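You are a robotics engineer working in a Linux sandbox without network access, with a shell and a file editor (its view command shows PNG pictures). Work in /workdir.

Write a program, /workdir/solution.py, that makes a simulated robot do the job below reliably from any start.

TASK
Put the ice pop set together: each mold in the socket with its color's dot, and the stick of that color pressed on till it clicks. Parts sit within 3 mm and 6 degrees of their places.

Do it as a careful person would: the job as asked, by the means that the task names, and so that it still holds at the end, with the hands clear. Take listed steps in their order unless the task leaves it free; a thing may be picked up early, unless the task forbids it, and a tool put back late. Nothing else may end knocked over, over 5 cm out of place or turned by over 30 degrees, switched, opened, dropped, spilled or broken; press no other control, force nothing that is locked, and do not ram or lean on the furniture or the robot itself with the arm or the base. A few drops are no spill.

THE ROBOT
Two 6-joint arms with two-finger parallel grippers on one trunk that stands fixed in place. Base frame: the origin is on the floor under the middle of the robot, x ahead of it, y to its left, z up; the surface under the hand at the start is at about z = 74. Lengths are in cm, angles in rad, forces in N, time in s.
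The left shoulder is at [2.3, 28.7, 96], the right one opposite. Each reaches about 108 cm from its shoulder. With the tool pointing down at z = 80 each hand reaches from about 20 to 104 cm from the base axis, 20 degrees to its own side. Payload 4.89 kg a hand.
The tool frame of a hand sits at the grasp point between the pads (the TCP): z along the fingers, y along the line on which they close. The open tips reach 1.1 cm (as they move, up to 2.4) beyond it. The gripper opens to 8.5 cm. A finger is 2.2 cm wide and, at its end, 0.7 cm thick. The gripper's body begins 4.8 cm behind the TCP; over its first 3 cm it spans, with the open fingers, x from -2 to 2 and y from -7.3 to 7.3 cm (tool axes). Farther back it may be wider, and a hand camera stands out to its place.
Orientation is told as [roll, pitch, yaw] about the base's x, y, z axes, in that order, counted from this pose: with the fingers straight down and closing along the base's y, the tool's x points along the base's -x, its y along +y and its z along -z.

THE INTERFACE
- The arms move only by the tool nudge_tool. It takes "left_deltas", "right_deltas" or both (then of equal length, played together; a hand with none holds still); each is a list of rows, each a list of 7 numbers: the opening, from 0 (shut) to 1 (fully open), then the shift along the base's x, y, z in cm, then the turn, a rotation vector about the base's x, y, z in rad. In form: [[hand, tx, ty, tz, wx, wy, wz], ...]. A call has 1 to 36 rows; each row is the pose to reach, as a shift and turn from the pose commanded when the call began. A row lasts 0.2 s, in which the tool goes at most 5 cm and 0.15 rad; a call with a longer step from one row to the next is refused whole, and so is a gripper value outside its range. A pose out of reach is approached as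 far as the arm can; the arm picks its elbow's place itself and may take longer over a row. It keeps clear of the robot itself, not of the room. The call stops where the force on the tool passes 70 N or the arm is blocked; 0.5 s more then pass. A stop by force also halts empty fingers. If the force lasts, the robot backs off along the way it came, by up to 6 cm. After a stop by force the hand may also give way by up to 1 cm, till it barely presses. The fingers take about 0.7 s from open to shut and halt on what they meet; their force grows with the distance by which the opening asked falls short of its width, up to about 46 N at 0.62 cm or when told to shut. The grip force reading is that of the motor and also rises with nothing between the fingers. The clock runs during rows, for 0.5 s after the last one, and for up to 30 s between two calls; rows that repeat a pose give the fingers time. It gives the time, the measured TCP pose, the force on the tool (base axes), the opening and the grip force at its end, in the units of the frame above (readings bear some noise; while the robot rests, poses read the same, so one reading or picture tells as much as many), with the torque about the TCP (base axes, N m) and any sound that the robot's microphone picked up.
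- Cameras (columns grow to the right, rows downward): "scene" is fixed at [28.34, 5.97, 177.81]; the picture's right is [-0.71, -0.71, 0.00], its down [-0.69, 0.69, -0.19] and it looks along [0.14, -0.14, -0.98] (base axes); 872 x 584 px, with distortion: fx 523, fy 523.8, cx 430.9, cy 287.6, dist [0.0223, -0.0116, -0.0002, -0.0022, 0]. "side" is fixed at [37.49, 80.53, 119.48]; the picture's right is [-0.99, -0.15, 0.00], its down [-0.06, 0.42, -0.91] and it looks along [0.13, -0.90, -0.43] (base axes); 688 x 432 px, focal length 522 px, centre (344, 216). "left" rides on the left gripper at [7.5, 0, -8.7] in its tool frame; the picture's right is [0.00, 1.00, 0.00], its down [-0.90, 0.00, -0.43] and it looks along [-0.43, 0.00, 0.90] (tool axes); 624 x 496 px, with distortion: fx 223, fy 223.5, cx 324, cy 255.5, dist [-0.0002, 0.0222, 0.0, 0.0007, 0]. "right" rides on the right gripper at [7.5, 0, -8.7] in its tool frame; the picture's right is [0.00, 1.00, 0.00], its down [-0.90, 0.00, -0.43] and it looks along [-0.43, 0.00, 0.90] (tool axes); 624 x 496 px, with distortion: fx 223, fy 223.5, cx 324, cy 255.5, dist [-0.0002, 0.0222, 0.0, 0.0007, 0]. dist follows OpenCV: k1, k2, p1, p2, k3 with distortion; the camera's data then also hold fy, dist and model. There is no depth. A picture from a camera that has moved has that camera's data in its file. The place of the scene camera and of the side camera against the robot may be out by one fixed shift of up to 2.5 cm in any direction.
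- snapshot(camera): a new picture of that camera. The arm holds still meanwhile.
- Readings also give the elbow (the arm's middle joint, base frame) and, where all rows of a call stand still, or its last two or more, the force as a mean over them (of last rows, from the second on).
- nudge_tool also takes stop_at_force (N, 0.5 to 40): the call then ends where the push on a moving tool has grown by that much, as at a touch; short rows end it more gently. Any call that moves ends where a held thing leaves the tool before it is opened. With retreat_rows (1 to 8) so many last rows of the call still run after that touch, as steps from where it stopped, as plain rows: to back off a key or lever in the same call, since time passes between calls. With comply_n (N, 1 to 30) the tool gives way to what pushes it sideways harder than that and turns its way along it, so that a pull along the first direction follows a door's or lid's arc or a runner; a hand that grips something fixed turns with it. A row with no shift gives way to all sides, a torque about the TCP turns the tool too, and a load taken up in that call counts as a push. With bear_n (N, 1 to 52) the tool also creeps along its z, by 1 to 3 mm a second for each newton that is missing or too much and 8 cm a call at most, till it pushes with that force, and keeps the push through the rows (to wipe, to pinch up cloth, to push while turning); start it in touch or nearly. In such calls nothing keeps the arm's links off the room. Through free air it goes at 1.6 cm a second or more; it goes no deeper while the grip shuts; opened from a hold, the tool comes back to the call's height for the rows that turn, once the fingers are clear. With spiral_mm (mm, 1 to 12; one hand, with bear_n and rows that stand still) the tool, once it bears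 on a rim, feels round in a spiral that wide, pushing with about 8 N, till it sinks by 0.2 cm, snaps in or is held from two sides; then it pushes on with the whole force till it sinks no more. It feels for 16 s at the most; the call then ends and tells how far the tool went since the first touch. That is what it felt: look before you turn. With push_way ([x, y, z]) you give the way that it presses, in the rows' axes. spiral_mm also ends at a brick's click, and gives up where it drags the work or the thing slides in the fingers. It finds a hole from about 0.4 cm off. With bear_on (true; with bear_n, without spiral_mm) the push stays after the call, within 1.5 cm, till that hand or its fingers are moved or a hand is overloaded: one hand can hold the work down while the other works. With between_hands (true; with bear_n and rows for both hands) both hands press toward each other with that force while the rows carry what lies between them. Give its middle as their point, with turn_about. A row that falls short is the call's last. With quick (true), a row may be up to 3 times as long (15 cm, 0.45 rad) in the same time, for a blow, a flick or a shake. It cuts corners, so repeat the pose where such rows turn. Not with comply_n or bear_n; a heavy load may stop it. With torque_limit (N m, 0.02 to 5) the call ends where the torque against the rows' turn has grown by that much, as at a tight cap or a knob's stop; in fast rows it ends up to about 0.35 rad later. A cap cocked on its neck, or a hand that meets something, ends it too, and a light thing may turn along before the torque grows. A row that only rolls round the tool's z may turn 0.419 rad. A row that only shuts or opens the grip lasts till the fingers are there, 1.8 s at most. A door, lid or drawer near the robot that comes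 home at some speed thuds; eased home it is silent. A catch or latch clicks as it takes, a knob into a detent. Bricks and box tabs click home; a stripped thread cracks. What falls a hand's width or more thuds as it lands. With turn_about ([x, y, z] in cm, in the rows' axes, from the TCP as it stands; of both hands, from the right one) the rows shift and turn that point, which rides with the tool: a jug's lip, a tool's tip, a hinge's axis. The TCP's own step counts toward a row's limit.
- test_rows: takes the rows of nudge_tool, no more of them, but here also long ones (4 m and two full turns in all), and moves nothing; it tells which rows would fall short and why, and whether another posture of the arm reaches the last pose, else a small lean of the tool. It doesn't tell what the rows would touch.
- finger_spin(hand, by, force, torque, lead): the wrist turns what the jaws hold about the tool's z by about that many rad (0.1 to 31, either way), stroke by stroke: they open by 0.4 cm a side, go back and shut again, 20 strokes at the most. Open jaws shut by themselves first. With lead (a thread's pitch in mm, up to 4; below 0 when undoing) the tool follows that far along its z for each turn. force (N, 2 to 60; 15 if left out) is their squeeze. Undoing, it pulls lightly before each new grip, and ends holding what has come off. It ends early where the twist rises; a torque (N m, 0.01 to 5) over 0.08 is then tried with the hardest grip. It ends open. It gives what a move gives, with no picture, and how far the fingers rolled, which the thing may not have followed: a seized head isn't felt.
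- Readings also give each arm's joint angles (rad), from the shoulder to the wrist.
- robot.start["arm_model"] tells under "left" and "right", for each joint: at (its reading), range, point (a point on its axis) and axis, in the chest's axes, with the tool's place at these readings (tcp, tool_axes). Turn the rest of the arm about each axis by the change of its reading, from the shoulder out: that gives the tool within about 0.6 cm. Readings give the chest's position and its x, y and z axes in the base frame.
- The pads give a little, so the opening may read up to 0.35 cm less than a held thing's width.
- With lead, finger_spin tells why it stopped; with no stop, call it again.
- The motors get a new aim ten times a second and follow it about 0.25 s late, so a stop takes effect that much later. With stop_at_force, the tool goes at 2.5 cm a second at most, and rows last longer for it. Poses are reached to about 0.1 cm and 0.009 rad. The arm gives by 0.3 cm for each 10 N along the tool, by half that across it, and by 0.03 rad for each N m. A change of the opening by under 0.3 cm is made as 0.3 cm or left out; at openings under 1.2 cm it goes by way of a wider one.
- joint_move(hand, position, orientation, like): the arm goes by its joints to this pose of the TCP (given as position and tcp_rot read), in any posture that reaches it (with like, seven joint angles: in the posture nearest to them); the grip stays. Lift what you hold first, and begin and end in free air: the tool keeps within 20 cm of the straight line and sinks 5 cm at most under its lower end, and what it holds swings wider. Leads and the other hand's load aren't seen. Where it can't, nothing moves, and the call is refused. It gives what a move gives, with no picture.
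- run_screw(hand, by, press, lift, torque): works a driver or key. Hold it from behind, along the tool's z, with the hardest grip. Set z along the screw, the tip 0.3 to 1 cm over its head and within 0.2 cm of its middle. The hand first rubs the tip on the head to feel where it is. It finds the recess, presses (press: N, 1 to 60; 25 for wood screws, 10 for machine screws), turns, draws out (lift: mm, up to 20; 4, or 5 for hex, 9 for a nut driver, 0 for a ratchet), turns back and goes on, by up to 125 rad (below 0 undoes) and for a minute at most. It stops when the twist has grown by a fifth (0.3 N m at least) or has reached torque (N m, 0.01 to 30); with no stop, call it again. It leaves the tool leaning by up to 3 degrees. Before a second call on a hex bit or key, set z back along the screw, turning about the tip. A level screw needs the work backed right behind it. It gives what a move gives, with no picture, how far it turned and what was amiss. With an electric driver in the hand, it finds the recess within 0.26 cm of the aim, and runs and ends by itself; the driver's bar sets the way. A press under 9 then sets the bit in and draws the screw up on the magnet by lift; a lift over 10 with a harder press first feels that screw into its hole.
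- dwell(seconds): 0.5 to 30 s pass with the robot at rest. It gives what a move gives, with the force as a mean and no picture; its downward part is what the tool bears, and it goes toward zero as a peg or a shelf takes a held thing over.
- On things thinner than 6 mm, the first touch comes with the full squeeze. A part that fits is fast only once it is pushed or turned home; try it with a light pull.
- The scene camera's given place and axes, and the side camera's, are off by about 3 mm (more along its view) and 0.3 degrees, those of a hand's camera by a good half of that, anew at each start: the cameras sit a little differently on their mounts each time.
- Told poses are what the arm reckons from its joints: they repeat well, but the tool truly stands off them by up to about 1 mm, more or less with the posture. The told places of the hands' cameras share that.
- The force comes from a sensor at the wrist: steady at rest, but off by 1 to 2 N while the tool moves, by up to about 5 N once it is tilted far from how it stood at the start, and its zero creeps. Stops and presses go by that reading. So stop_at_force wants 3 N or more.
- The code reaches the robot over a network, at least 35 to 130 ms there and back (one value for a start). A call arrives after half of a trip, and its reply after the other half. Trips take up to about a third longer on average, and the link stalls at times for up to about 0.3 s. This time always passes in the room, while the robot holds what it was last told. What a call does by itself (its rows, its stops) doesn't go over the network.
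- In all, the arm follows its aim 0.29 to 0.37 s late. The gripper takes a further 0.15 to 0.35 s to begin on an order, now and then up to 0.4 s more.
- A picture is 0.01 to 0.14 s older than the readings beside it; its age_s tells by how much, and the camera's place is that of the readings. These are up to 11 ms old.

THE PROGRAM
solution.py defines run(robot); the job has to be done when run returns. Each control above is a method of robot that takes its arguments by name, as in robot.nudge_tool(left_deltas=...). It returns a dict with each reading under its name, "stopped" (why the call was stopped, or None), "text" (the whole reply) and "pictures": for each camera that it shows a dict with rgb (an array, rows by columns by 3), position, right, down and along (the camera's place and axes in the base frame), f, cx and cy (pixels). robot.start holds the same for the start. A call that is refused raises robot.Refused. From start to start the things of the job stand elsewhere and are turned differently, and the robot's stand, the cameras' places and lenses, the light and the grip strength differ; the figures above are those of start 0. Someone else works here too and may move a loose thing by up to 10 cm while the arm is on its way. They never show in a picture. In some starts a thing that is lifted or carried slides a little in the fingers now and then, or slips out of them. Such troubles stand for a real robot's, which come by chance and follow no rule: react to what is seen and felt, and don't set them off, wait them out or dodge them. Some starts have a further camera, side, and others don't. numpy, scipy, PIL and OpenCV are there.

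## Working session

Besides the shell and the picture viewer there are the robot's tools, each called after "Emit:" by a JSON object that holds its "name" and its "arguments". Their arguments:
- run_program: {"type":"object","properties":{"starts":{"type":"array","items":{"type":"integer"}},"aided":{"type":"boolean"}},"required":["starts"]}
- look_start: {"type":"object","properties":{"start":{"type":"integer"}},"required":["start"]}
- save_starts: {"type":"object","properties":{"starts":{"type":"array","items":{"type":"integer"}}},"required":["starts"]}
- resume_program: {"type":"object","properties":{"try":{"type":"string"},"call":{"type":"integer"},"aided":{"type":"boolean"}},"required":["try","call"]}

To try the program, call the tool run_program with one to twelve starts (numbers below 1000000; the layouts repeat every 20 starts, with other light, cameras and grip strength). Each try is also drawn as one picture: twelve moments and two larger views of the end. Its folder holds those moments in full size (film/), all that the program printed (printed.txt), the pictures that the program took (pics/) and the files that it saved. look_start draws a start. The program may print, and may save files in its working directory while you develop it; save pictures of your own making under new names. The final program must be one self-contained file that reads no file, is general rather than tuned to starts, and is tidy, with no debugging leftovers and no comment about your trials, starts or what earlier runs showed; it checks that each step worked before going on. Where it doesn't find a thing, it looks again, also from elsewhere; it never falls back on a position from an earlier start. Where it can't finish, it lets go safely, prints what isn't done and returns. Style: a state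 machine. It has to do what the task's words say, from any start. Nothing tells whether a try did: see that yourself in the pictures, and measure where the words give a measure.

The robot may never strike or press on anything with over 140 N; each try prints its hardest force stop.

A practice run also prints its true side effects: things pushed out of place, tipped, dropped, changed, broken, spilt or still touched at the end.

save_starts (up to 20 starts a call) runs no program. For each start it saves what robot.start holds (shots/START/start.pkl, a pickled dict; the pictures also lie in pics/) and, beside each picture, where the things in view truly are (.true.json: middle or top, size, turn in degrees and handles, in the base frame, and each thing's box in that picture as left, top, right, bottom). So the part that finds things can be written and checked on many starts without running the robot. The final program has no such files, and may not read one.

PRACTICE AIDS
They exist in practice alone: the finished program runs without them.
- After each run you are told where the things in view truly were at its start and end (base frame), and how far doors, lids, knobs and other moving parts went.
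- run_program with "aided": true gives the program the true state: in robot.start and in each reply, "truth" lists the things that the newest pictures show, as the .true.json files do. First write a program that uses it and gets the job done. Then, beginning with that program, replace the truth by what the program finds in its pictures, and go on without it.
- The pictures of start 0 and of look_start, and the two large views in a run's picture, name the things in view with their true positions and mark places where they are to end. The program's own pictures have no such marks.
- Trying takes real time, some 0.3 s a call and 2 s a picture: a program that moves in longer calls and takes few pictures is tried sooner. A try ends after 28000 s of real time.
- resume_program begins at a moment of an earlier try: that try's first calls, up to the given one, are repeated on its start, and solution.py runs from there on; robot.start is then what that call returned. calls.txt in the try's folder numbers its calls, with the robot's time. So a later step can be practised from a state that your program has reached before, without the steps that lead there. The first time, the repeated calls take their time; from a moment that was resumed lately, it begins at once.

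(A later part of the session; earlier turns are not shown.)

```bash
cd /workdir && ls && wc -l src/* && cat mk.sh && cat src/a_geometry.py src/b_robot.py
```

```text
caselib.py
cases
core.py
dbg.py
dump.py
e1.py
e2.py
e3.py
e4.py
e5.py
e6.py
e7.py
explib.py
fit0.py
fit1.py
fit2.py
hs.py
mk.sh
moved.py
only_survey.py
pic.py
pics
replay.py
runs
seed.py
shots
show.py
solution.py
src
src_v1
src_v2
start0
stress_drag.py
stress_move.py
stress_square.py
t1.py
t2.py
v
  201 src/a_geometry.py
  219 src/b_robot.py
  394 src/c_vision.py
  264 src/d_world.py
  320 src/e_plan.py
  505 src/f_job.py
 1903 total
#!/bin/bash
# mk.sh [extra dev files...]
cd /workdir; cat src/[a-f]_*.py > core.py; cat core.py "$@" > solution.py
"""Puts the ice pop set together with two arms and their hand cameras.

Every mold is taken by its rim and stood in the socket beside its dot. A lying stick is taken by
its blade, handed to the other hand, which holds its handle from above, and pressed on its mold
until it clicks. Lengths are in cm, angles in rad; a pose is a 4 x 4 matrix in the base frame.
"""
import enum
import itertools
from dataclasses import dataclass

import cv2
import numpy as np
from scipy.ndimage import map_coordinates
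from scipy.optimize import least_squares
from scipy.spatial import ConvexHull, cKDTree
from scipy.spatial.transform import Rotation

TABLE = 74.0
COLOURS = ("red", "green", "yellow", "blue")

PLATE_HALF = (12.8, 4.2)
PLATE_TOP = 0.8
SOCKET_PITCH = 6.24
SOCKET_Y = 0.8
SOCKET_TOP = 3.6
SOCKET_INNER = 1.73
SOCKET_OUTER = 2.15
DOT_Y = -2.92
DOT_RADIUS = 0.93
MOLD_HEIGHT = 8.5
BLADE_LENGTH = 6.0
LEAFLET_HALF = 21.0
LEAFLET_TOP = (15.0, 26.5)

X, Y, Z = np.eye(3)
FINGERS_DOWN = np.diag([-1.0, 1.0, -1.0])


class Trouble(Exception):
    """A step did not work out as it should."""


# ---------------------------------------------------------------------------------- geometry

def unit(vector):
    return vector / np.linalg.norm(vector)


def turn(vector):
    return cv2.Rodrigues(np.asarray(vector, float))[0]


def turn_vector(axes):
    return Rotation.from_matrix(axes).as_rotvec()


def angle_between(a, b):
    return np.arccos(np.clip(unit(a) @ unit(b), -1, 1))


def pose_of(position, axes=np.eye(3)):
    pose = np.eye(4)
    pose[:3, :3], pose[:3, 3] = axes, position
    return pose


def axes_of(z, y):
    """The frame with this z axis and a y axis as near to y as can be."""
    z = unit(z)
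    y = unit(y - z * (y @ z))
    return np.column_stack([np.cross(y, z), y, z])


def attitudes_of(tilt, roll, count):
    """Frames with this tilt and this roll about their own z, in degrees, facing so many ways."""
    return [turn(yaw * Z) @ turn(np.radians(tilt) * Y) @ turn(np.radians(roll) * Z)
            for yaw in np.linspace(0, 2 * np.pi, count, endpoint=False)]


def on_table(x, y, yaw):
    return pose_of([x, y, TABLE], turn(yaw * Z))


def placed(pose, points):
    return np.asarray(points) @ pose[:3, :3].T + pose[:3, 3]


def shifted(pose, shift):
    return pose_of(pose[:3, 3] + shift, pose[:3, :3])


def backed(pose, distance):
    return shifted(pose, -distance * pose[:3, 2])


def at_height(pose, height):
    return shifted(pose, (height - pose[2, 3]) * Z)


def nudged(pose, step):
    """The pose shifted by step[:3] and turned about its own origin by step[3:]."""
    return pose_of(pose[:3, 3] + step[:3], turn(step[3:6]) @ pose[:3, :3])


def step_between(start, end):
    return np.r_[end[:3, 3] - start[:3, 3], turn_vector(end[:3, :3] @ start[:3, :3].T)]


def distance_between(a, b):
    return np.linalg.norm(a[:3, 3] - b[:3, 3])


def circle(radius, z, centre=(0.0, 0.0), count=40):
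    a = np.linspace(0, 2 * np.pi, count, endpoint=False)
    return np.c_[centre[0] + radius * np.cos(a), centre[1] + radius * np.sin(a), np.full(count, z)]


def cone(low_radius, low, high_radius, high, centre=(0.0, 0.0)):
    return np.r_[circle(low_radius, low, centre), circle(high_radius, high, centre)]


def corners(low, high):
    return np.array(list(itertools.product(*zip(low, high))), float)


def bar(width, thickness, low, high, bevel):
    """The vertices of a box along z with bevelled edges."""
    a = np.array([-width / 2, -thickness / 2, low])
    b = np.array([width / 2, thickness / 2, high])
    return np.vstack([corners(a + bevel * (1 - axis), b - bevel * (1 - axis)) for axis in (X, Y, Z)])


def surface_points(pieces, spacing):
    points = []
    for piece in pieces:
        for a, b, c in piece[ConvexHull(piece).simplices]:
            count = int(max(np.linalg.norm([b - a, c - a, c - b], axis=1)) / spacing * 1.5) + 2
            u, v = np.meshgrid(*[np.linspace(0, 1, count)] * 2)
            inside = u + v <= 1.0001
            points.append(a + np.outer(u[inside], b - a) + np.outer(v[inside], c - a))
    points = np.vstack(points)
    return points[np.unique(np.round(points / spacing), axis=0, return_index=True)[1]]


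# ------------------------------------------------------------------------------------ things

class Shape:
    """A union of convex pieces, with the attitudes in which it is likely to be found."""

    def __init__(self, pieces, spacing, attitudes=(), round_about_z=False):
        self.pieces = pieces
        self.vertices = np.vstack(pieces)
        self.middle = (self.vertices.min(axis=0) + self.vertices.max(axis=0)) / 2
        self.surface = surface_points(pieces, spacing)
        self.round_about_z = round_about_z
        self.attitudes = [axes for attitude in attitudes for axes in attitudes_of(*attitude)]

    def at(self, pose):
        return [placed(pose, piece) for piece in self.pieces]

    def lowest(self, pose):
        return (self.vertices @ pose[2, :3]).min() + pose[2, 3]

    def resting(self, x, y, axes):
        """The pose with these axes that touches the table, its middle above (x, y)."""
        pose = pose_of(np.array([x, y, 0.0]) - axes @ self.middle, axes)
        return shifted(pose, (TABLE - self.lowest(pose)) * Z)


def slot_x(slot):
    return (slot - 1.5) * SOCKET_PITCH


# A mold's origin is the middle of its foot. A stick's is the underside of its disc, with z toward
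# the handle and y across the flat faces; a pop is a stick with its mold on. The leaflet's origin
# is the middle of its lower front edge.
MOLD = Shape([cone(1.58, 0, 1.63, 2.9), cone(1.63, 2.9, 2.07, MOLD_HEIGHT)], 0.5,
             [(0, 0, 1), (180, 0, 1), (87, 0, 24), (55, 0, 12)], round_about_z=True)
STICK = Shape([bar(2.1, 1.17, 0, 4.58, 0.25), cone(2.34, 0, 2.34, 0.35), cone(1.57, -0.6, 1.57, 0),
               bar(1.06, 0.36, -BLADE_LENGTH, 0, 0.04)], 0.35,
              [(106, 0, 24), (112, 90, 24), (73, 0, 24), (70, 90, 24), (0, 0, 10), (35, 0, 12),
               (145, 0, 12), (180, 0, 6)])
POP = Shape([piece - MOLD_HEIGHT * Z for piece in MOLD.pieces] + STICK.pieces[:2], 0.5)
BLOCK = Shape([corners((-11.5, -2.6, 0), (11.5, 2.6, 6))], 0.5, [(0, 0, 30)])
STAND = Shape([corners((-PLATE_HALF[0], -PLATE_HALF[1], 0), (*PLATE_HALF, PLATE_TOP))]
              + [cone(SOCKET_OUTER, PLATE_TOP, SOCKET_OUTER, SOCKET_TOP, (slot_x(slot), SOCKET_Y))
                 for slot in range(4)], 0.6)
LEAFLET = Shape([np.array([[x, y, z] for x, z in ((0, 0), LEAFLET_TOP, (LEAFLET_TOP[0], 0))
                           for y in (-LEAFLET_HALF, LEAFLET_HALF)], float)], 1.2)


@dataclass(eq=False)
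class Thing:
    name: str
    shape: Shape
    colour: str = None
    pose: np.ndarray = None
    fitted: bool = False
    jostled: bool = False
    tries: int = 0
    searches: int = 0


# ------------------------------------------------------------------------------------- robot

FULL_OPENING = 8.5
LINK_RADIUS = 6.5


def tip_reach(width):
    """How far the finger tips stand beyond the TCP at this opening."""
    return min(2.45, np.sqrt(5.7 ** 2 - (width / 2 - 0.5) ** 2) - 3.2)


def gripper_boxes(width, shut_to=None):
    """The hand as boxes (low corner, high corner) in the tool frame, for its side y > 0.

    With shut_to they cover all that the fingers sweep on their way to that opening.
    """
    half, tip = width / 2, tip_reach(width)
    inner, end = (half, tip) if shut_to is None else (-1.0, tip_reach(shut_to))
    return np.array([[(-1.1, inner, tip - 1.6), (1.1, half + 0.85, end)],
                     [(-1.1, inner, tip - 3.6), (1.1, half + 1.3, end - 1.6)],
                     [(-1.5, inner, tip - 4.6), (1.5, half + 2.2, end - 3.6)],
                     [(-2.0, inner, tip - 6.0), (2.0, half + 3.1, end - 4.6)],
                     [(-2.0, inner, tip - 7.3), (2.0, half * 0.6 + 4.8, end - 6.0)],
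                     [(-2.0, -1.0, -10.0), (2.0, 7.2, -4.8)],
                     [(-3.9, -1.0, -19.0), (3.9, 4.3, -6.5)],
                     [(3.0, -1.0, -13.0), (10.5, 2.2, -7.3)]])


def box_pieces(boxes):
    return [corners(low, high) * (1, side, 1) for low, high in boxes for side in (1, -1)]


def box_distance(boxes, tool, points):
    """The least signed distance from the points to the boxes, which are mirrored in y."""
    local = (points - tool[:3, 3]) @ tool[:3, :3]
    local = local[np.linalg.norm(local + 6 * Z, axis=1) < 20]
    if not len(local):
        return np.inf
    local[:, 1] = np.abs(local[:, 1])
    gap = np.maximum(boxes[:, None, 0] - local, local - boxes[:, None, 1])
    return (np.linalg.norm(np.maximum(gap, 0), axis=2) + np.minimum(gap.max(axis=2), 0)).min()


class Arm:
    """Closed-form kinematics of one arm with its elbow up.

    A posture is (heading, shoulder, elbow, wrist pitch, wrist swing, wrist roll).
    """

    def __init__(self, model, chest):
        point, axis = np.array(model["point"]) + chest, np.array(model["axis"])
        upper = point[3] - point[1]
        self.base = np.r_[point[0, :2], point[1, 2]]
        self.upper = np.linalg.norm(upper - axis[1] * (upper @ axis[1]))
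        self.fore = np.linalg.norm(point[4] - point[3])
        self.offset = -((point[5] - point[0]) @ axis[1])
        self.wrist = abs((point[6] - point[5]) @ axis[5])
        self.tool = abs((np.array(model["tcp"]) + chest - point[5]) @ axis[6])
        self.range = np.array(model["range"])[[1, 3, 4, 6]]

    def posture(self, pose):
        """The posture that reaches the pose, or None."""
        centre = pose[:3, 3] - self.tool * pose[:3, 2] - self.base
        radius = np.hypot(*centre[:2])
        if radius < abs(self.offset) + 6:
            return None
        heading = np.arctan2(centre[1], centre[0]) + np.arcsin(self.offset / radius)
        m = turn(-heading * Z) @ pose[:3, :3] @ FINGERS_DOWN
        pitch, swing, roll = np.arctan2(m[0, 2], m[2, 2]), -np.arcsin(m[1, 2]), np.arctan2(m[1, 0], m[1, 1])
        ahead = np.sqrt(radius ** 2 - self.offset ** 2) - self.wrist * np.cos(pitch)
        above = centre[2] + self.wrist * np.sin(pitch)
        bend = (ahead ** 2 + above ** 2 - self.upper ** 2 - self.fore ** 2) / (2 * self.upper * self.fore)
        if abs(bend) >= 1:
            return None
        elbow = np.arccos(bend)
        shoulder = np.arctan2(ahead, above) - np.arctan2(self.fore * np.sin(elbow), self.upper + self.fore * bend)
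        return np.array([heading, shoulder, elbow, pitch, swing, roll])

    def margin(self, pose):
        """How far the arm at this pose is from its joint limits and singular postures."""
        posture = self.posture(pose)
        if posture is None:
            return -1.0
        _, shoulder, elbow, pitch, swing, roll = posture
        joints = np.array([shoulder, elbow, shoulder + elbow - pitch, roll])
        return min((joints - self.range[:, 0]).min(), (self.range[:, 1] - joints).min(), 1.35 - abs(swing))

    @staticmethod
    def tool_axes(posture):
        heading, _, _, pitch, swing, roll = posture
        return turn(heading * Z) @ turn(pitch * Y) @ turn(swing * X) @ turn(roll * Z) @ FINGERS_DOWN

    def links(self, pose):
        """Centres of balls of LINK_RADIUS that cover the forearm and the wrist."""
        centre = pose[:3, 3] - self.tool * pose[:3, 2]
        posture = self.posture(pose)
        if posture is None:
            return centre[None]
        heading, shoulder, _, pitch, _, _ = posture
        frame = turn(heading * Z)
        elbow = self.base + frame @ (self.upper * turn(shoulder * Y) @ Z)
        inner = centre - self.wrist * frame @ turn(pitch * Y) @ X
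        outer = inner + self.offset * frame @ Y
        return np.vstack([np.linspace(elbow, outer, 8), np.linspace(outer, inner, 3)[1:],
                          np.linspace(inner, centre, 3)[1:], centre + 5 * pose[:3, 2]])


class Hand:
    """One arm with its gripper: its newest readings and its motions."""

    def __init__(self, robot, name, hands):
        self.robot, self.name, self.hands = robot, name, hands
        self.side = 1 if name == "left" else -1
        self.arm = Arm(robot.start["arm_model"][name], np.array(robot.start["chest position"]))
        self.read(robot.start)
        self.aim = self.pose
        self.opening = FULL_OPENING
        self.mount = np.eye(4)
        self.part = None
        self.part_in_tool = None
        self.clicked = False

    @property
    def other(self):
        return next(hand for hand in self.hands if hand is not self)

    @property
    def grips(self):
        return self.width > self.opening + 0.12 and self.squeeze > 4

    def read(self, reply):
        axes = Rotation.from_euler("xyz", reply[self.name + "_tcp_rot"]).as_matrix() @ FINGERS_DOWN
        self.pose = pose_of(reply[self.name + "_position"], axes)
        self.force = np.array(reply[self.name + "_force"])
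        self.width = reply[self.name + "_grip_width"]
        self.squeeze = reply[self.name + "_gripper_force"]

    def hold(self, part, part_in_tool):
        """Notes what the hand holds; a round part counts as turned with its y axis along the tool's."""
        if part.shape.round_about_z:
            part_in_tool = pose_of(part_in_tool[:3, 3], axes_of(part_in_tool[:3, 2], Y))
        self.part, self.part_in_tool = part, part_in_tool
        part.pose = self.part_pose()

    def part_pose(self):
        return self.pose @ self.part_in_tool

    def tool_for(self, part_pose):
        """The tool pose that brings the held part to this pose."""
        return part_pose @ np.linalg.inv(self.part_in_tool)

    def send(self, poses, loaded=False, **options):
        """Plays the poses as one call and tells why it was stopped, if it was."""
        rows = [[self.opening / FULL_OPENING, *step_between(self.aim, pose).tolist()] for pose in poses]
        try:
            reply = self.robot.nudge_tool(**{self.name + "_deltas": rows}, **options)
        except self.robot.Refused as refusal:
            raise Trouble(f"the {self.name} hand's move was refused: {refusal}") from None
        for hand in self.hands:
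            hand.read(reply)
        heard = str(reply.get("heard", "")).lower()
        self.clicked |= "snap" in heard or "click" in heard
        if reply["stopped"]:
            self.aim = self.pose
        elif loaded:
            self.aim = poses[-1]
        else:
            self.aim = nudged(poses[-1], 0.3 * step_between(poses[-1], self.pose))
        if self.part is not None:
            self.part.pose = self.part_pose()
        return reply["stopped"]

    def follow(self, poses):
        """Moves through free air; raises Trouble if the hand does not get there or loses its part."""
        for first in range(0, len(poses), 21):
            stopped = self.send(poses[first:first + 21])
            if self.part is not None and not self.grips:
                raise Trouble(f"the {self.part.name} slipped out of the {self.name} hand")
            if stopped:
                raise Trouble(f"the {self.name} hand was stopped: {stopped}")
        if distance_between(self.pose, poses[-1]) > 1:
            raise Trouble(f"the {self.name} hand fell short of its aim")

    def line(self, target, stride):
        step = step_between(self.aim, target)
        count = int(max(np.linalg.norm(step[:3]) / stride, np.linalg.norm(step[3:]) / 0.13)) + 1
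        return [nudged(self.aim, step * k / count) for k in range(1, count + 1)]

    def slide(self, target, stride=3.0):
        self.follow(self.line(target, stride))

    def feel(self, target, force):
        """Moves straight to the target, or until it touches; tells whether it touched."""
        return bool(self.send(self.line(target, max(0.5, distance_between(self.aim, target) / 30)), stop_at_force=force))

    def swing(self, start, target):
        """Poses along the straight line, turning the way that the joints allow."""
        first, last = self.arm.posture(start), self.arm.posture(target)
        if first is None or last is None:
            return None
        count = int(distance_between(start, target) / 4.2) + 1
        while True:
            poses = [pose_of(start[:3, 3] + share * (target - start)[:3, 3],
                             self.arm.tool_axes(first + share * (last - first)))
                     for share in np.linspace(0, 1, count + 1)]
            most = max(np.linalg.norm(step_between(a, b)[3:]) for a, b in zip(poses, poses[1:]))
            if most < 0.135:
                return poses[1:]
            count = int(count * most / 0.135) + 1

    def set_opening(self, width):
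        self.opening = float(np.clip(width, 0, FULL_OPENING))
        self.send([self.aim])

    def release(self, width):
        self.part = None
        self.set_opening(width)
```

```bash
cd /workdir && cat src/c_vision.py
```

```text
# ------------------------------------------------------------------------------------ vision

def outline(points):
    return points[cv2.convexHull(points.astype(np.float32), returnPoints=False)[:, 0]]


def paint(mask, polygons, corner=(0, 0)):
    for polygon in polygons:
        cv2.fillConvexPoly(mask, np.round((polygon - corner) * 16).astype(np.int32), 1, shift=4)
    return mask


def grown(mask, pixels):
    kernel = cv2.getStructuringElement(cv2.MORPH_ELLIPSE, (2 * pixels + 1, 2 * pixels + 1))
    return cv2.dilate(mask.astype(np.uint8), kernel) > 0


def spread(seeds, allowed):
    """The seeds, and the allowed pixels that hang together with them."""
    region = seeds
    for _ in range(12):
        region = seeds | (grown(region, 1) & allowed)
    return region


def sample(image, pixels, outside):
    """The image's values at the pixels nearest to these."""
    index = np.round(pixels).astype(int)
    x, y = index[..., 0], index[..., 1]
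    inside = (x >= 0) & (y >= 0) & (x < image.shape[1]) & (y < image.shape[0])
    return np.where(inside, image[y * inside, x * inside], outside)


def profiles(image, pixels, normals, offsets):
    along = pixels[:, None] + offsets[None, :, None] * normals[:, None]
    return map_coordinates(image, [along[..., 1], along[..., 0]], order=1, mode="nearest")


def outline_distance(pixels, polygons):
    """The signed distance of each pixel from a union of convex polygons."""
    distances = []
    for polygon in polygons:
        side = np.roll(polygon, -1, axis=0) - polygon
        normal = side[:, ::-1] * (1, -1) / (np.linalg.norm(side, axis=1)[:, None] + 1e-9)
        distances.append((pixels @ normal.T - (normal * polygon).sum(axis=1)).max(axis=1))
    return np.min(distances, axis=0)


def softened(residuals, scale):
    """Residuals whose squares grow only slowly beyond the scale."""
    return np.sign(residuals) * scale * np.sqrt(np.log1p((residuals / scale) ** 2))


class View:
    """A hand camera's picture, freed of distortion and colour cast, with its geometry."""

    def __init__(self, picture, hand):
        self.hand = hand
        self.focus = np.array([picture["f"], picture.get("fy", picture["f"])])
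        self.centre = np.array([picture["cx"], picture["cy"]]) - 0.5
        self.told = pose_of(picture["position"], axes_of(np.array(picture["along"]), np.array(picture["down"])))
        self.camera = self.told @ hand.mount

        height, width = picture["rgb"].shape[:2]
        lens = np.array([[self.focus[0], 0, self.centre[0]], [0, self.focus[1], self.centre[1]], [0, 0, 1]])
        distortion = np.array(picture.get("dist", np.zeros(5)), float)
        u, v = cv2.initUndistortRectifyMap(lens, distortion, None, lens, (width, height), cv2.CV_32FC1)
        image = cv2.remap(picture["rgb"], u, v, cv2.INTER_CUBIC).astype(np.float32) / 255
        image = cv2.GaussianBlur(image, (0, 0), 0.6)
        self.blind = (u < 3) | (v < 3) | (u > width - 4) | (v > height - 4)
        self.blind |= self.covered(self.robot_pieces(), 2)

        _, saturation, value = cv2.split(cv2.cvtColor(image, cv2.COLOR_RGB2HSV))
        grey = (saturation < 0.22) & (value > 0.2) & ~self.blind
        white = np.median(image[grey], axis=0) if grey.any() else np.full(3, 0.5)
        image *= (0.5 / white).astype(np.float32)
        hue, saturation, value = cv2.split(cv2.cvtColor(image, cv2.COLOR_RGB2HSV))
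        self.light = image.mean(axis=2)
        self.chroma = saturation * value
        vivid = (saturation > 0.36) & (self.chroma > 0.05)
        warm = vivid & (hue > 20) & (hue < 66)
        golden = warm & (hue + 25 * (saturation - 0.75) > 39.5)
        wood = grown(~grown(~warm | golden, 2), 3) & warm
        pale = (saturation > 0.21) & (self.chroma > 0.075)
        hues = {"red": (hue < 16) | (hue > 340), "green": (hue > 98) & (hue < 150), "blue": (hue > 209) & (hue < 245)}
        self.masks = {colour: spread(vivid & alike, pale & alike) for colour, alike in hues.items()}
        self.masks["yellow"] = spread(golden | (warm & ~wood & grown(golden, 3)), pale & ~vivid & (hue > 30) & (hue < 60))
        self.masks["wood"] = wood & ~golden
        self.uncoloured = ~np.any([vivid, *self.masks.values()], axis=0) & ~self.blind
        self.plain = self.uncoloured & (value > np.where(saturation < 0.3, 0.09, 0.17))
        self.wall = self.plain & (cv2.blur(image[..., 1] / (self.light + 0.02), (5, 5)) > 1.005)
        self.edge_cache = {}

    def robot_pieces(self):
        own, other = self.hand, self.hand.other
        pieces = [placed(own.pose, piece) for piece in box_pieces(gripper_boxes(own.width)[:-1])]
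        pieces += [placed(other.pose, piece) for piece in box_pieces(gripper_boxes(other.width))]
        ball = LINK_RADIUS * np.r_[np.eye(3), -np.eye(3), corners(-np.ones(3), np.ones(3)) * 0.6]
        for centre in np.r_[own.arm.links(own.pose)[:8], other.arm.links(other.pose)]:
            if self.depth(centre) > LINK_RADIUS:
                pieces.append(centre + ball)
        return pieces

    def depth(self, points):
        return (points - self.camera[:3, 3]) @ self.camera[:3, 2]

    def project(self, points, camera=None):
        camera = self.camera if camera is None else camera
        local = (points - camera[:3, 3]) @ camera[:3, :3]
        return local[..., :2] / np.maximum(local[..., 2:], 0.3) * self.focus + self.centre

    def ground(self, pixel, height):
        """The point at this height that the pixel shows; far away if there is none."""
        ray = self.camera[:3, :3] @ np.r_[(pixel - self.centre) / self.focus, 1]
        return self.camera[:3, 3] + ray * (height - self.camera[2, 3]) / min(ray[2], -1e-3)

    def area(self, pixels, point):
        """The area that so many pixels cover at the point's distance."""
        return pixels * (self.depth(point) / self.focus[0]) ** 2

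    def polygons(self, pieces):
        return [outline(self.project(piece)) for piece in pieces if self.depth(piece).max() > 1]

    def covered(self, pieces, margin=0):
        mask = paint(np.zeros(self.blind.shape, np.uint8), self.polygons(pieces))
        return grown(mask, margin) if margin else mask > 0

    def blobs(self, mask):
        """The connected regions of a mask, as arrays of pixels."""
        count, labels, stats, _ = cv2.connectedComponentsWithStats(mask.astype(np.uint8))
        for label in range(1, count):
            left, top, width, height, area = stats[label]
            if area >= 8:
                rows, columns = np.nonzero(labels[top:top + height, left:left + width] == label)
                yield np.c_[columns + left, rows + top].astype(float)

    def edges(self, colour):
        """Subpixel points on the outlines of a colour, and the pixels just outside of them."""
        if colour not in self.edge_cache:
            points, beyond = [np.zeros((0, 2))], [np.zeros((0, 2))]
            offsets = np.arange(-2.5, 2.6, 0.25)
            mask = self.masks[colour].astype(np.uint8)
            for contour in cv2.findContours(mask, cv2.RETR_EXTERNAL, cv2.CHAIN_APPROX_NONE)[0]:
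                if len(contour) < 14:
                    continue
                pixels = contour[:, 0].astype(float)
                tangent = np.roll(pixels, -2, axis=0) - np.roll(pixels, 2, axis=0)
                normals = tangent[:, ::-1] * (-1, 1) / (np.linalg.norm(tangent, axis=1)[:, None] + 1e-9)
                fall = -np.gradient(profiles(self.chroma, pixels, normals, offsets), axis=1)
                weight = np.maximum(fall, 0) ** 3 + 1e-15
                edge = pixels + (weight @ offsets / weight.sum(axis=1))[:, None] * normals
                clean = sample(self.uncoloured, pixels + 3 * normals, False)
                points.append(np.where(clean[:, None], edge, pixels))
                beyond.append(pixels + 3 * normals)
            self.edge_cache[colour] = np.vstack(points), np.vstack(beyond)
        return self.edge_cache[colour]

    def match(self, points, inward, image, hidden, reach):
        """Finds the edge near each point at which the image falls, seen from its inward side.

        Gives which points were visible, which were found, the places found and the normals.
        """
        pixels = self.project(points)
        tangent = self.project(points + 0.05 * np.cross(inward[0], inward[1])) - pixels
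        normals = tangent[:, ::-1] * (1, -1) / (np.linalg.norm(tangent, axis=1)[:, None] + 1e-9)
        normals *= -np.sign(((self.project(points + 0.05 * inward[0]) - pixels) * normals).sum(axis=1))[:, None]
        visible = self.depth(points) > 2
        for side in (-2, 2):
            visible &= ~sample(hidden, pixels + side * normals, True)
        offsets = np.arange(-reach - 1, reach + 1.1, 0.5)
        values = profiles(image, pixels, normals, offsets)
        fall = np.maximum(values[:, :-4] - values[:, 4:], 0)
        offsets = offsets[2:-2]
        peak = offsets[(fall * np.exp(-(offsets / reach) ** 2)).argmax(axis=1)]
        weight = fall ** 4 * (np.abs(offsets - peak[:, None]) <= 1.5) + 1e-15
        found = visible & (weight.max(axis=1) > 0.035 ** 4)
        return visible, found, pixels + (weight @ offsets / weight.sum(axis=1))[:, None] * normals, normals


class Evidence:
    """What one view says about one coloured thing, given all else that is known.

    screens may stand in front of it, twins have its colour, and clutter has specks of its colour.
    """

    def __init__(self, view, thing, screens, twins, clutter):
        self.view, self.thing = view, thing
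        self.screens = [(view.depth(piece).min(), piece) for piece in screens]
        self.explained = view.covered(twins, 3) | view.blind
        self.clutter = view.covered(clutter, 2)
        self.own = view.masks[thing.colour] & ~self.explained
        self.bare = view.plain & ~grown(view.masks[thing.colour], 1)
        self.stray = self.own & ~self.clutter
        count, self.labels = cv2.connectedComponents(self.own.astype(np.uint8))
        self.stray_area = np.bincount(self.labels[self.stray], minlength=count)

    def in_front(self, pose):
        """Outlines of what may hide the thing, or None if the thing is not before the camera."""
        depths = self.view.depth(placed(pose, self.thing.shape.vertices))
        if depths.min() < 2:
            return None
        return self.view.polygons([piece for depth, piece in self.screens if depth < depths.max()])

    def edge_points(self, pose, gate):
        """Outline points near the thing at this pose, and which of them surely are its own edge."""
        view, shape = self.view, self.thing.shape
        points, beyond = view.edges(self.thing.colour)
        screens = self.in_front(pose)
        if not len(points) or screens is None:
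            return points[:0], np.zeros(0, bool)
        pixels_per_cm = view.focus[0] / view.depth(placed(pose, shape.middle))
        near = outline_distance(points, view.polygons(shape.at(pose))) < max(2.5, gate * pixels_per_cm)
        near &= ~sample(self.explained, points, True)
        near &= np.arange(len(points)) % (1 + near.sum() // 350) == 0
        hidden = grown(paint(np.zeros(view.blind.shape, np.uint8), screens), 1)
        return points[near], sample(view.plain & ~hidden, beyond[near], False)

    def tally(self, pose):
        """Pixel counts for the thing at this pose: as expected, bare, and of its colour beside it."""
        screens = self.in_front(pose)
        if screens is None:
            return np.zeros(3)
        polygons = self.view.polygons(self.thing.shape.at(pose))
        pixels, size = np.vstack(polygons), self.own.shape[::-1]
        low = np.clip(pixels.min(axis=0) - 3, 0, size).astype(int)
        high = np.clip(pixels.max(axis=0) + 4, 0, size).astype(int)
        if (high <= low).any():
            return np.zeros(3)
        window = np.s_[low[1]:high[1], low[0]:high[0]]
        drawn, hidden = (paint(np.zeros((high - low)[::-1], np.uint8), item, low) > 0 for item in (polygons, screens))
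        shown = drawn & self.own[window]
        touched = np.unique(self.labels[window][shown])
        covered = grown(drawn, 1) & self.stray[window] & np.isin(self.labels[window], touched)
        return np.array([shown.sum(), (drawn & self.bare[window] & ~hidden).sum(),
                         self.stray_area[touched].sum() - covered.sum()], float)

    def blobs(self):
        """The regions of the thing's colour that nothing else accounts for."""
        return [blob for blob in self.view.blobs(self.own) if sample(self.clutter, blob, True).mean() < 0.85]


def misfit(evidence, pose):
    """The share of pixels that speak against the thing being at this pose."""
    shown, bare, beside = sum(item.tally(pose) for item in evidence)
    return (bare + beside) / (shown + bare + beside) if shown > 20 else 1.0


def fit_outline(evidence, pose, prior, gates=(1.2, 0.3)):
    """The pose at which the thing's outline best matches the views; prior(pose) adds residuals."""
    shape = evidence[0].thing.shape
    for gate in gates:
        data = [(item.view, *item.edge_points(pose, gate)) for item in evidence]
        data = [item for item in data if len(item[1]) > 8]
        if not data:
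            break

        def residuals(step, start=pose, data=data, scale=0.5 + 2 * gate):
            moved = nudged(start, step)
            pieces = shape.at(moved)
            rows = [0.5 * step, prior(moved)]
            for view, points, clean in data:
                gap = outline_distance(points, [outline(view.project(piece)) for piece in pieces])
                rows.append(softened(np.where(clean, gap, np.maximum(gap - 0.5, 0)), scale))
            return np.concatenate(rows)

        result = least_squares(residuals, np.zeros(6), x_scale=[1, 1, 1, 0.2, 0.2, 0.2], ftol=1e-3, max_nfev=20)
        pose = nudged(pose, result.x)
    return pose


def resting_prior(shape):
    """Loose things touch the table; a block, and a mold that nearly stands, stand level."""
    def prior(pose):
        lean = pose[:2, 2] * (shape is BLOCK or (shape is MOLD and abs(pose[2, 2]) > 0.95))
        return softened(np.r_[(shape.lowest(pose) - TABLE) / 0.04, lean / 0.005], 6)
    return prior


def nearness_prior(expected, shift, angle):
    """The thing is within about this shift and angle of the expected pose; its yaw is left free."""
    return lambda pose: softened(2 * step_between(expected, pose)[:5] / np.repeat([shift, angle], (3, 2)), 6)


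def held_prior(hand):
    """A held part may slide and swing between the pads, but it stays midway and square to them."""
    def prior(pose):
        local = np.linalg.inv(hand.pose) @ pose
        slide = step_between(hand.part_in_tool, local)[[0, 2, 4]] / [0.1, 0.04, 0.015]
        return np.r_[softened(slide, 6), local[1, 3] / 0.02, local[1, 2] / 0.002, local[1, 0] * local[1, 1] / 0.002]
    return prior


def guesses(view, blob, shape, lift):
    """The few poses, lift above the table, whose outlines are most like the blob."""
    middle = blob.mean(axis=0)
    size = int(np.abs(blob - middle).max() * 2.6) + 12
    corner = np.round(middle - size / 2)
    seen = np.zeros((size, size), bool)
    seen[tuple((blob - corner).astype(int).T[::-1])] = True
    scored = []
    for axes in shape.attitudes:
        centred = shifted(shape.resting(0, 0, axes), lift * Z)
        height = placed(centred, shape.middle)[2]
        polygons = view.polygons(shape.at(shifted(centred, view.ground(middle, height) - height * Z)))
        moments = cv2.moments(paint(np.zeros((size, size), np.uint8), polygons, corner))
        if moments["m00"]:
            offset = middle - corner - np.array([moments["m10"], moments["m01"]]) / moments["m00"]
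            drawn = paint(np.zeros((size, size), np.uint8), polygons, corner - offset) > 0
            scored.append(((drawn & seen).sum() / (drawn | seen).sum(),
                           shifted(centred, view.ground(middle + offset, height) - height * Z)))
    return [pose for likeness, pose in sorted(scored, key=lambda item: -item[0])[:4] if likeness > 0.3]


# Edge features are (points, inward directions, normals of their planes), in the thing's frame.

def line_features(start, end, inward, normal, count):
    points = np.linspace(start, end, count + 2)[1:-1]
    return np.array([points, np.tile(inward, (count, 1)), np.tile(normal, (count, 1))], float)


def ring_features(radius, z, centre, sense, count):
    points = circle(radius, z, centre, count)
    return np.array([points, sense * circle(1, 0, count=count), np.tile(Z, (count, 1))])


def stand_features(view, pose, hidden):
    """The plate's outline, the socket rims and the dots, each with its image and what hides it."""
    eye = placed(np.linalg.inv(pose), view.camera[:3, 3])
    sides = []
    for out, along, (reach, half) in ((X, Y, PLATE_HALF), (Y, X, PLATE_HALF[::-1])):
        for sign in (1, -1):
            middle = sign * reach * out + (0.1 if sign * eye @ out > reach + 1 else PLATE_TOP) * Z
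            sides.append(line_features(middle - half * along, middle + half * along, -sign * out, Z, int(3.5 * half)))
    rims = [ring_features(SOCKET_INNER, SOCKET_TOP, (slot_x(slot), SOCKET_Y), 1, 28) for slot in range(4)]
    dots = [ring_features(DOT_RADIUS, PLATE_TOP, (slot_x(slot), DOT_Y), -1, 20) for slot in range(4)]
    behind_sockets = hidden | view.covered(STAND.at(pose)[1:], 1)
    coloured = grown(~view.plain, 1)
    return [(np.hstack(sides), view.light, behind_sockets | coloured),
            (np.hstack(rims), view.light, hidden | coloured),
            (np.hstack(dots), view.chroma, behind_sockets)]


def leaflet_outline():
    top = np.array([LEAFLET_TOP[0], 0, LEAFLET_TOP[1]])
    up, half = unit(top), LEAFLET_HALF * Y
    normal = np.cross(Y, up)
    return np.hstack([line_features(-half, half, up, normal, 24),
                      line_features(top - half, top + half, -up, normal, 12),
                      line_features(half, top + half, -Y, normal, 14),
                      line_features(-half, top - half, Y, normal, 14)])


def leaflet_features(view, pose, hidden):
    return [(leaflet_outline(), view.light, hidden)]


def track(features, pose, views, hidden, reaches, calibrate=False):
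    """Fits a level thing's edges to the views.

    Gives its pose, how many edge points were met, how many were visible, and, with calibrate,
    the correction of the camera's place on its mount.
    """
    mount = np.eye(4)
    for reach in reaches:
        data, visible_count = [], 0
        for view, mask in zip(views, hidden):
            for (points, *directions), image, covered in features(view, pose, mask):
                directions = np.array(directions) @ pose[:3, :3].T
                visible, found, pixels, normals = view.match(placed(pose, points), directions, image, covered, reach)
                data.append((view, points[found], pixels[found], normals[found]))
                visible_count += visible.sum()

        def unpack(x, start=pose):
            return nudged(start, np.r_[x[:3], 0, 0, x[3]]), nudged(np.eye(4), x[4:]) if calibrate else np.eye(4)

        def gaps(x, data=data, unpack=unpack):
            moved, change = unpack(x)
            return np.concatenate([((view.project(placed(moved, points), view.camera @ change) - pixels)
                                    * normals).sum(axis=1) for view, points, pixels, normals in data])

        def residuals(x, gaps=gaps, unpack=unpack, scale=0.2 * reach):
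            moved, change = unpack(x)
            error = step_between(np.eye(4), mount @ change) / np.repeat([0.2, 0.004], 3)
            return np.r_[softened(gaps(x), scale), x[:4], (moved[2, 3] - TABLE) / 0.04, error]

        x = least_squares(residuals, np.zeros(10 if calibrate else 4), x_scale="jac", ftol=1e-4, max_nfev=15).x
        met = int((np.abs(gaps(x)) < 1.2).sum())
        pose, change = unpack(x)
        mount = mount @ change
        for view in views:
            view.camera = view.camera @ change
    return pose, met, visible_count, mount
```

```bash
cd /workdir && cat src/d_world.py
```

```text
# ------------------------------------------------------------------------------------- world

GOOD_FIT = 0.12
FAIR_FIT = 0.25
MOST_SEARCHES = 4
CLEAR_HEIGHT = TABLE + 16.5


class World:
    """Where everything stands, as far as the pictures have shown."""

    def __init__(self):
        self.stand = Thing("stand", STAND)
        self.leaflet = Thing("leaflet", LEAFLET)
        self.block = Thing("drying block", BLOCK, "wood")
        self.molds = {colour: Thing(colour + " mold", MOLD, colour) for colour in COLOURS}
        self.sticks = {colour: Thing(colour + " stick", STICK, colour) for colour in COLOURS}
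        self.parts = [*self.molds.values(), *self.sticks.values()]
        self.things = [self.stand, self.leaflet, self.block, *self.parts]
        self.slots = {}
        self.right_wall, self.back_wall = -np.inf, np.inf

    def known(self, without=()):
        return [thing for thing in self.things if thing.pose is not None and thing not in without]

    def missing(self):
        """The things whose places are not known and that are still worth a search."""
        return [thing for thing in self.things if thing.pose is None and thing.searches < MOST_SEARCHES]

    def cloud(self, without=()):
        return np.vstack([np.zeros((1, 3))] + [placed(thing.pose, thing.shape.surface) for thing in self.known(without)])

    def clear_height(self, part):
        """The height at which the part passes over everything but the leaflet."""
        if any(thing.pose is None for thing in self.things):
            return CLEAR_HEIGHT
        return self.cloud((self.leaflet, part))[:, 2].max() + 2.2

    def socket(self, slot):
        return self.stand.pose @ pose_of([slot_x(slot), SOCKET_Y, PLATE_TOP])

    def goal(self, part):
        """The pose in which the part is to end."""
        seat = self.socket(self.slots[part.colour])
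        if part.shape is MOLD:
            return seat
        return pose_of(placed(self.molds[part.colour].pose, MOLD_HEIGHT * Z), seat[:3, :3])

    def seated(self, mold):
        return (mold.pose is not None and distance_between(mold.pose, self.goal(mold)) < 0.45
                and angle_between(mold.pose[:3, 2], Z) < 0.1)

    def blockers(self, part):
        """The loose parts that lie on or over the part's socket."""
        centre = self.socket(self.slots[part.colour])[:2, 3]
        return [other for other in self.parts if other is not part and other.pose is not None and not other.fitted
                and np.linalg.norm(placed(other.pose, other.shape.surface)[:, :2] - centre, axis=1).min() < 2.3]

    def by_the_stand(self, part):
        local = placed(np.linalg.inv(self.stand.pose) @ part.pose, part.shape.surface)
        return (np.abs(local[:, :2]) < np.add(PLATE_HALF, 3)).all(axis=1).any()

    def on_the_table(self, point):
        return 15 < point[0] < min(self.back_wall, 115) and max(self.right_wall, -85) < point[1] < 85

    def wall_distance(self, points):
        return min(points[:, 1].min() - self.right_wall, self.back_wall - points[:, 0].max())

    # Coloured things

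    def evidence(self, thing, views, without=()):
        screens, clutter = [], []
        twins = [piece for other in self.known((thing, *without)) if other.colour == thing.colour
                 for piece in other.shape.at(other.pose)]
        if self.stand.pose is not None:
            screens = STAND.at(self.stand.pose)[1:]
            slots = [slot for colour, slot in self.slots.items() if colour == thing.colour] if self.slots else range(4)
            twins += [placed(self.stand.pose, circle(DOT_RADIUS, PLATE_TOP, (slot_x(slot), DOT_Y))) for slot in slots]
        for other in (self.leaflet, self.block):
            if other.pose is not None and other is not thing and (other is self.leaflet or thing.colour == "yellow"):
                clutter += other.shape.at(other.pose)
        return [Evidence(view, thing, screens, twins, clutter) for view in views]

    def perches(self, thing):
        """Poses off the table in which a part may sit: a mold in a socket, a stick on a mold."""
        if thing.shape is MOLD and self.stand.pose is not None:
            return [self.socket(slot) for slot in range(4)]
        if thing.shape is STICK:
            return [mold.pose @ pose_of(MOLD_HEIGHT * Z, turn(yaw * Z)) for mold in self.molds.values()
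                    if mold.pose is not None and mold.pose[2, 2] > 0.95 for yaw in np.arange(4) * np.pi / 4]
        return []

    def locate(self, thing, views):
        """Searches the views for the thing, in any place and attitude; tells whether it was found."""
        evidence, shape = self.evidence(thing, views), thing.shape
        blobs = []
        for item in evidence:
            for blob in item.blobs():
                point = item.view.ground(blob.mean(axis=0), TABLE + 3)
                if self.on_the_table(point) and item.view.area(len(blob), point) > (40 if shape is BLOCK else 4):
                    blobs.append((item.view, blob))

        def promising(poses, count):
            ranked = sorted(((misfit(evidence, pose), pose) for pose in poses), key=lambda item: item[0])
            return [pose for error, pose in ranked[:count] if error < 0.7]

        def error(pose):
            seen = max(item.view.area(item.tally(pose)[0], pose[:3, 3]) for item in evidence)
            return misfit(evidence, pose) if seen > 3 and shape.lowest(pose) > TABLE - 0.8 else np.inf

        fits = [(FAIR_FIT, None)]
        for perch in promising(self.perches(thing), 2):
            pose = fit_outline(evidence, perch, nearness_prior(perch, 0.1, 0.03))
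            fits.append((error(pose) + (0 if distance_between(pose, perch) > 0.6 else -0.02), pose))
        for lift in (0, 3, 6):
            poses = [pose for view, blob in blobs for pose in guesses(view, blob, shape, lift)]
            for pose in promising(poses, 5) + promising([thing.pose] * (lift == 0 and thing.pose is not None), 1):
                pose = fit_outline(evidence, pose, resting_prior(shape))
                fits.append((error(pose) + 0.015 * min(2, abs(shape.lowest(pose) - TABLE)), pose))
            least, thing.pose = min(fits, key=lambda item: item[0])
            if least < GOOD_FIT / 2 or shape is BLOCK:
                break
        return thing.pose is not None

    def confirmed(self, thing, views):
        """Tells whether each of the views shows the thing where it is believed to be."""
        return all(misfit([item], thing.pose) < GOOD_FIT for item in self.evidence(thing, views))

    def refine(self, thing, view, shift, angle, without=()):
        """Fits the thing anew near where it is believed to be; tells whether it is still there."""
        evidence = self.evidence(thing, [view], without)
        pose = fit_outline(evidence, thing.pose, nearness_prior(thing.pose, shift, angle))
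        if misfit(evidence, pose) > GOOD_FIT:
            return False
        thing.pose = pose
        return True

    def notice(self, view, without):
        """Follows the things near the camera that are no longer where they were."""
        for thing in self.known((self.stand, self.leaflet, *without)):
            if thing.fitted or distance_between(thing.pose, view.camera) > 48:
                continue
            shown, bare, beside = self.evidence(thing, [view])[0].tally(thing.pose)
            if shown + bare > 150 and bare > 0.15 * (shown + bare):
                self.locate(thing, [view])
            elif thing is self.block and shown > 2000:
                self.refine(thing, view, 0.15, 0.01)

    # The stand

    def hiding(self, views, thing):
        pieces = [piece for other in self.known((thing, self.stand, self.leaflet)) for piece in other.shape.at(other.pose)]
        return [view.blind | view.covered(pieces, 2) for view in views]

    def move_stand(self, pose):
        if self.stand.pose is not None:
            for part in self.parts:
                if part.fitted:
                    part.pose = pose @ np.linalg.inv(self.stand.pose) @ part.pose
        self.stand.pose = pose

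    def track_stand(self, views):
        """Fits the stand anew near where it is believed to be; tells whether it is still there."""
        hidden = self.hiding(views, self.stand)
        pose, met, visible, _ = track(stand_features, self.stand.pose, views, hidden, (7, 4, 2.5))
        votes = self.dot_votes(pose, views, hidden)
        right = sum(votes[COLOURS.index(colour), slot] for colour, slot in self.slots.items())
        if met < 35 or met < 0.6 * visible or (self.slots and 2 * right <= votes.sum()):
            return False
        self.move_stand(pose)
        return True

    def stand_guesses(self, view):
        """Poses of the stand that would account for a pair of dots in the view."""
        dots = []
        for colour in COLOURS:
            for blob in view.blobs(view.masks[colour] & ~view.blind):
                point = view.ground(blob.mean(axis=0), TABLE + PLATE_TOP)
                if 0.5 < view.area(len(blob), point) < 6 and self.on_the_table(point):
                    dots.append((colour, point))
        for (first, a), (second, b) in itertools.permutations(dots, 2):
            gap = np.linalg.norm(b - a) / SOCKET_PITCH
            apart = round(gap)
            if first == second or not 1 <= apart <= 3 or abs(gap - apart) > 0.12:
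                continue
            axes = axes_of(Z, np.cross(Z, b - a))
            for slot in range(4 - apart):
                if not self.slots or (self.slots[first], self.slots[second]) == (slot, slot + apart):
                    yield pose_of((a + b) / 2 - axes @ [slot_x(slot + apart / 2), DOT_Y, PLATE_TOP], axes)

    @staticmethod
    def dot_votes(pose, views, hidden):
        """For each colour and slot, the number of views that show that colour on that slot's dot."""
        dots = placed(pose, [[slot_x(slot), DOT_Y - 0.2, PLATE_TOP] for slot in range(4)])
        votes = np.zeros((len(COLOURS), 4), int)
        for view, mask in zip(views, hidden):
            pixels = view.project(dots)
            votes += [sample(view.masks[colour], pixels, False) for colour in COLOURS] & ~sample(mask, pixels, True)
        return votes

    def find_stand(self, views):
        """Searches the views for the stand; tells whether it was found."""
        hidden = [view.blind for view in views]
        poses = sorted((pose for view in views for pose in self.stand_guesses(view)),
                       key=lambda pose: -self.dot_votes(pose, views, hidden).max(axis=0).sum())
        distinct = []
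        for pose in poses:
            if all(np.abs(pose - other).max() > 0.8 for other in distinct):
                distinct.append(pose)
        best, most = None, 50
        for pose in distinct[:10]:
            pose, met, visible, _ = track(stand_features, pose, views, hidden, (5, 2.5))
            if met > 0.5 * visible and 2 * met - visible > most:
                best, most = pose, 2 * met - visible
        if best is not None:
            self.move_stand(best)
        return best is not None

    def read_dots(self, views):
        """Learns which socket has which colour's dot; tells whether all four were plain to see."""
        votes = self.dot_votes(self.stand.pose, views, [view.blind for view in views])
        order = max(itertools.permutations(range(4)), key=lambda order: votes[range(4), order].sum())
        if votes[range(4), order].min() > 0:
            self.slots = dict(zip(COLOURS, order))
        return bool(self.slots)

    # The leaflet and the walls

    def find_leaflet(self, views):
        """Searches the back of the table for the leaflet's light, leaning rectangle."""
        points, inward, _ = leaflet_outline()
        x, y = (grid.ravel() for grid in np.meshgrid(np.arange(62, 102, 1.0), np.arange(-40, 45, 1.5)))
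        origins = np.c_[x, y, np.full(len(x), TABLE)]
        images = [np.where(view.blind, np.nan, np.log(cv2.blur(view.light, (3, 3)) + 0.03)) for view in views]
        scored = []
        for yaw in np.radians(np.arange(-24, 25, 3)):
            inside, outside = (origins[:, None] + (points + side * inward) @ turn(yaw * Z).T for side in (1.4, -1.0))
            score = sum(np.nansum(np.clip(sample(image, view.project(inside), np.nan)
                                          - sample(image, view.project(outside), np.nan), -0.3, 0.3) - 0.08, axis=1)
                        for view, image in zip(views, images))
            scored.append((score.max(), on_table(*origins[score.argmax(), :2], yaw)))
        score, pose = max(scored, key=lambda item: item[0])
        if score > 6:
            self.leaflet.pose = track(leaflet_features, pose, views, self.hiding(views, self.leaflet), (7, 4))[0]

    def find_walls(self, views):
        """Finds where the grey table top gives way to the tinted walls behind it and to its right."""
        def first_wall(lines):
            pixels = [view.project(lines) for view in views]
            wall = sum(sample(view.wall, p, False).sum(axis=1) for view, p in zip(views, pixels))
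            seen = sum(sample(view.plain, p, False).sum(axis=1) for view, p in zip(views, pixels))
            share = np.where(seen > 5, wall / np.maximum(seen, 1) - 0.4, 0)
            beyond = np.cumsum(share[::-1])[::-1]
            return beyond.argmax() if beyond.max() > 2 else None

        xs, ys = np.arange(90.0, 135), np.arange(-45.0, -100, -1)
        back = first_wall(np.array([[[x, y, TABLE] for y in np.arange(-50, 60, 2)] for x in xs]))
        right = first_wall(np.array([[[x, y, TABLE] for x in np.arange(40, 90, 2)] for y in ys]))
        if back is not None:
            self.back_wall = xs[back] - 1
        if right is not None:
            self.right_wall = ys[right] + 1
```

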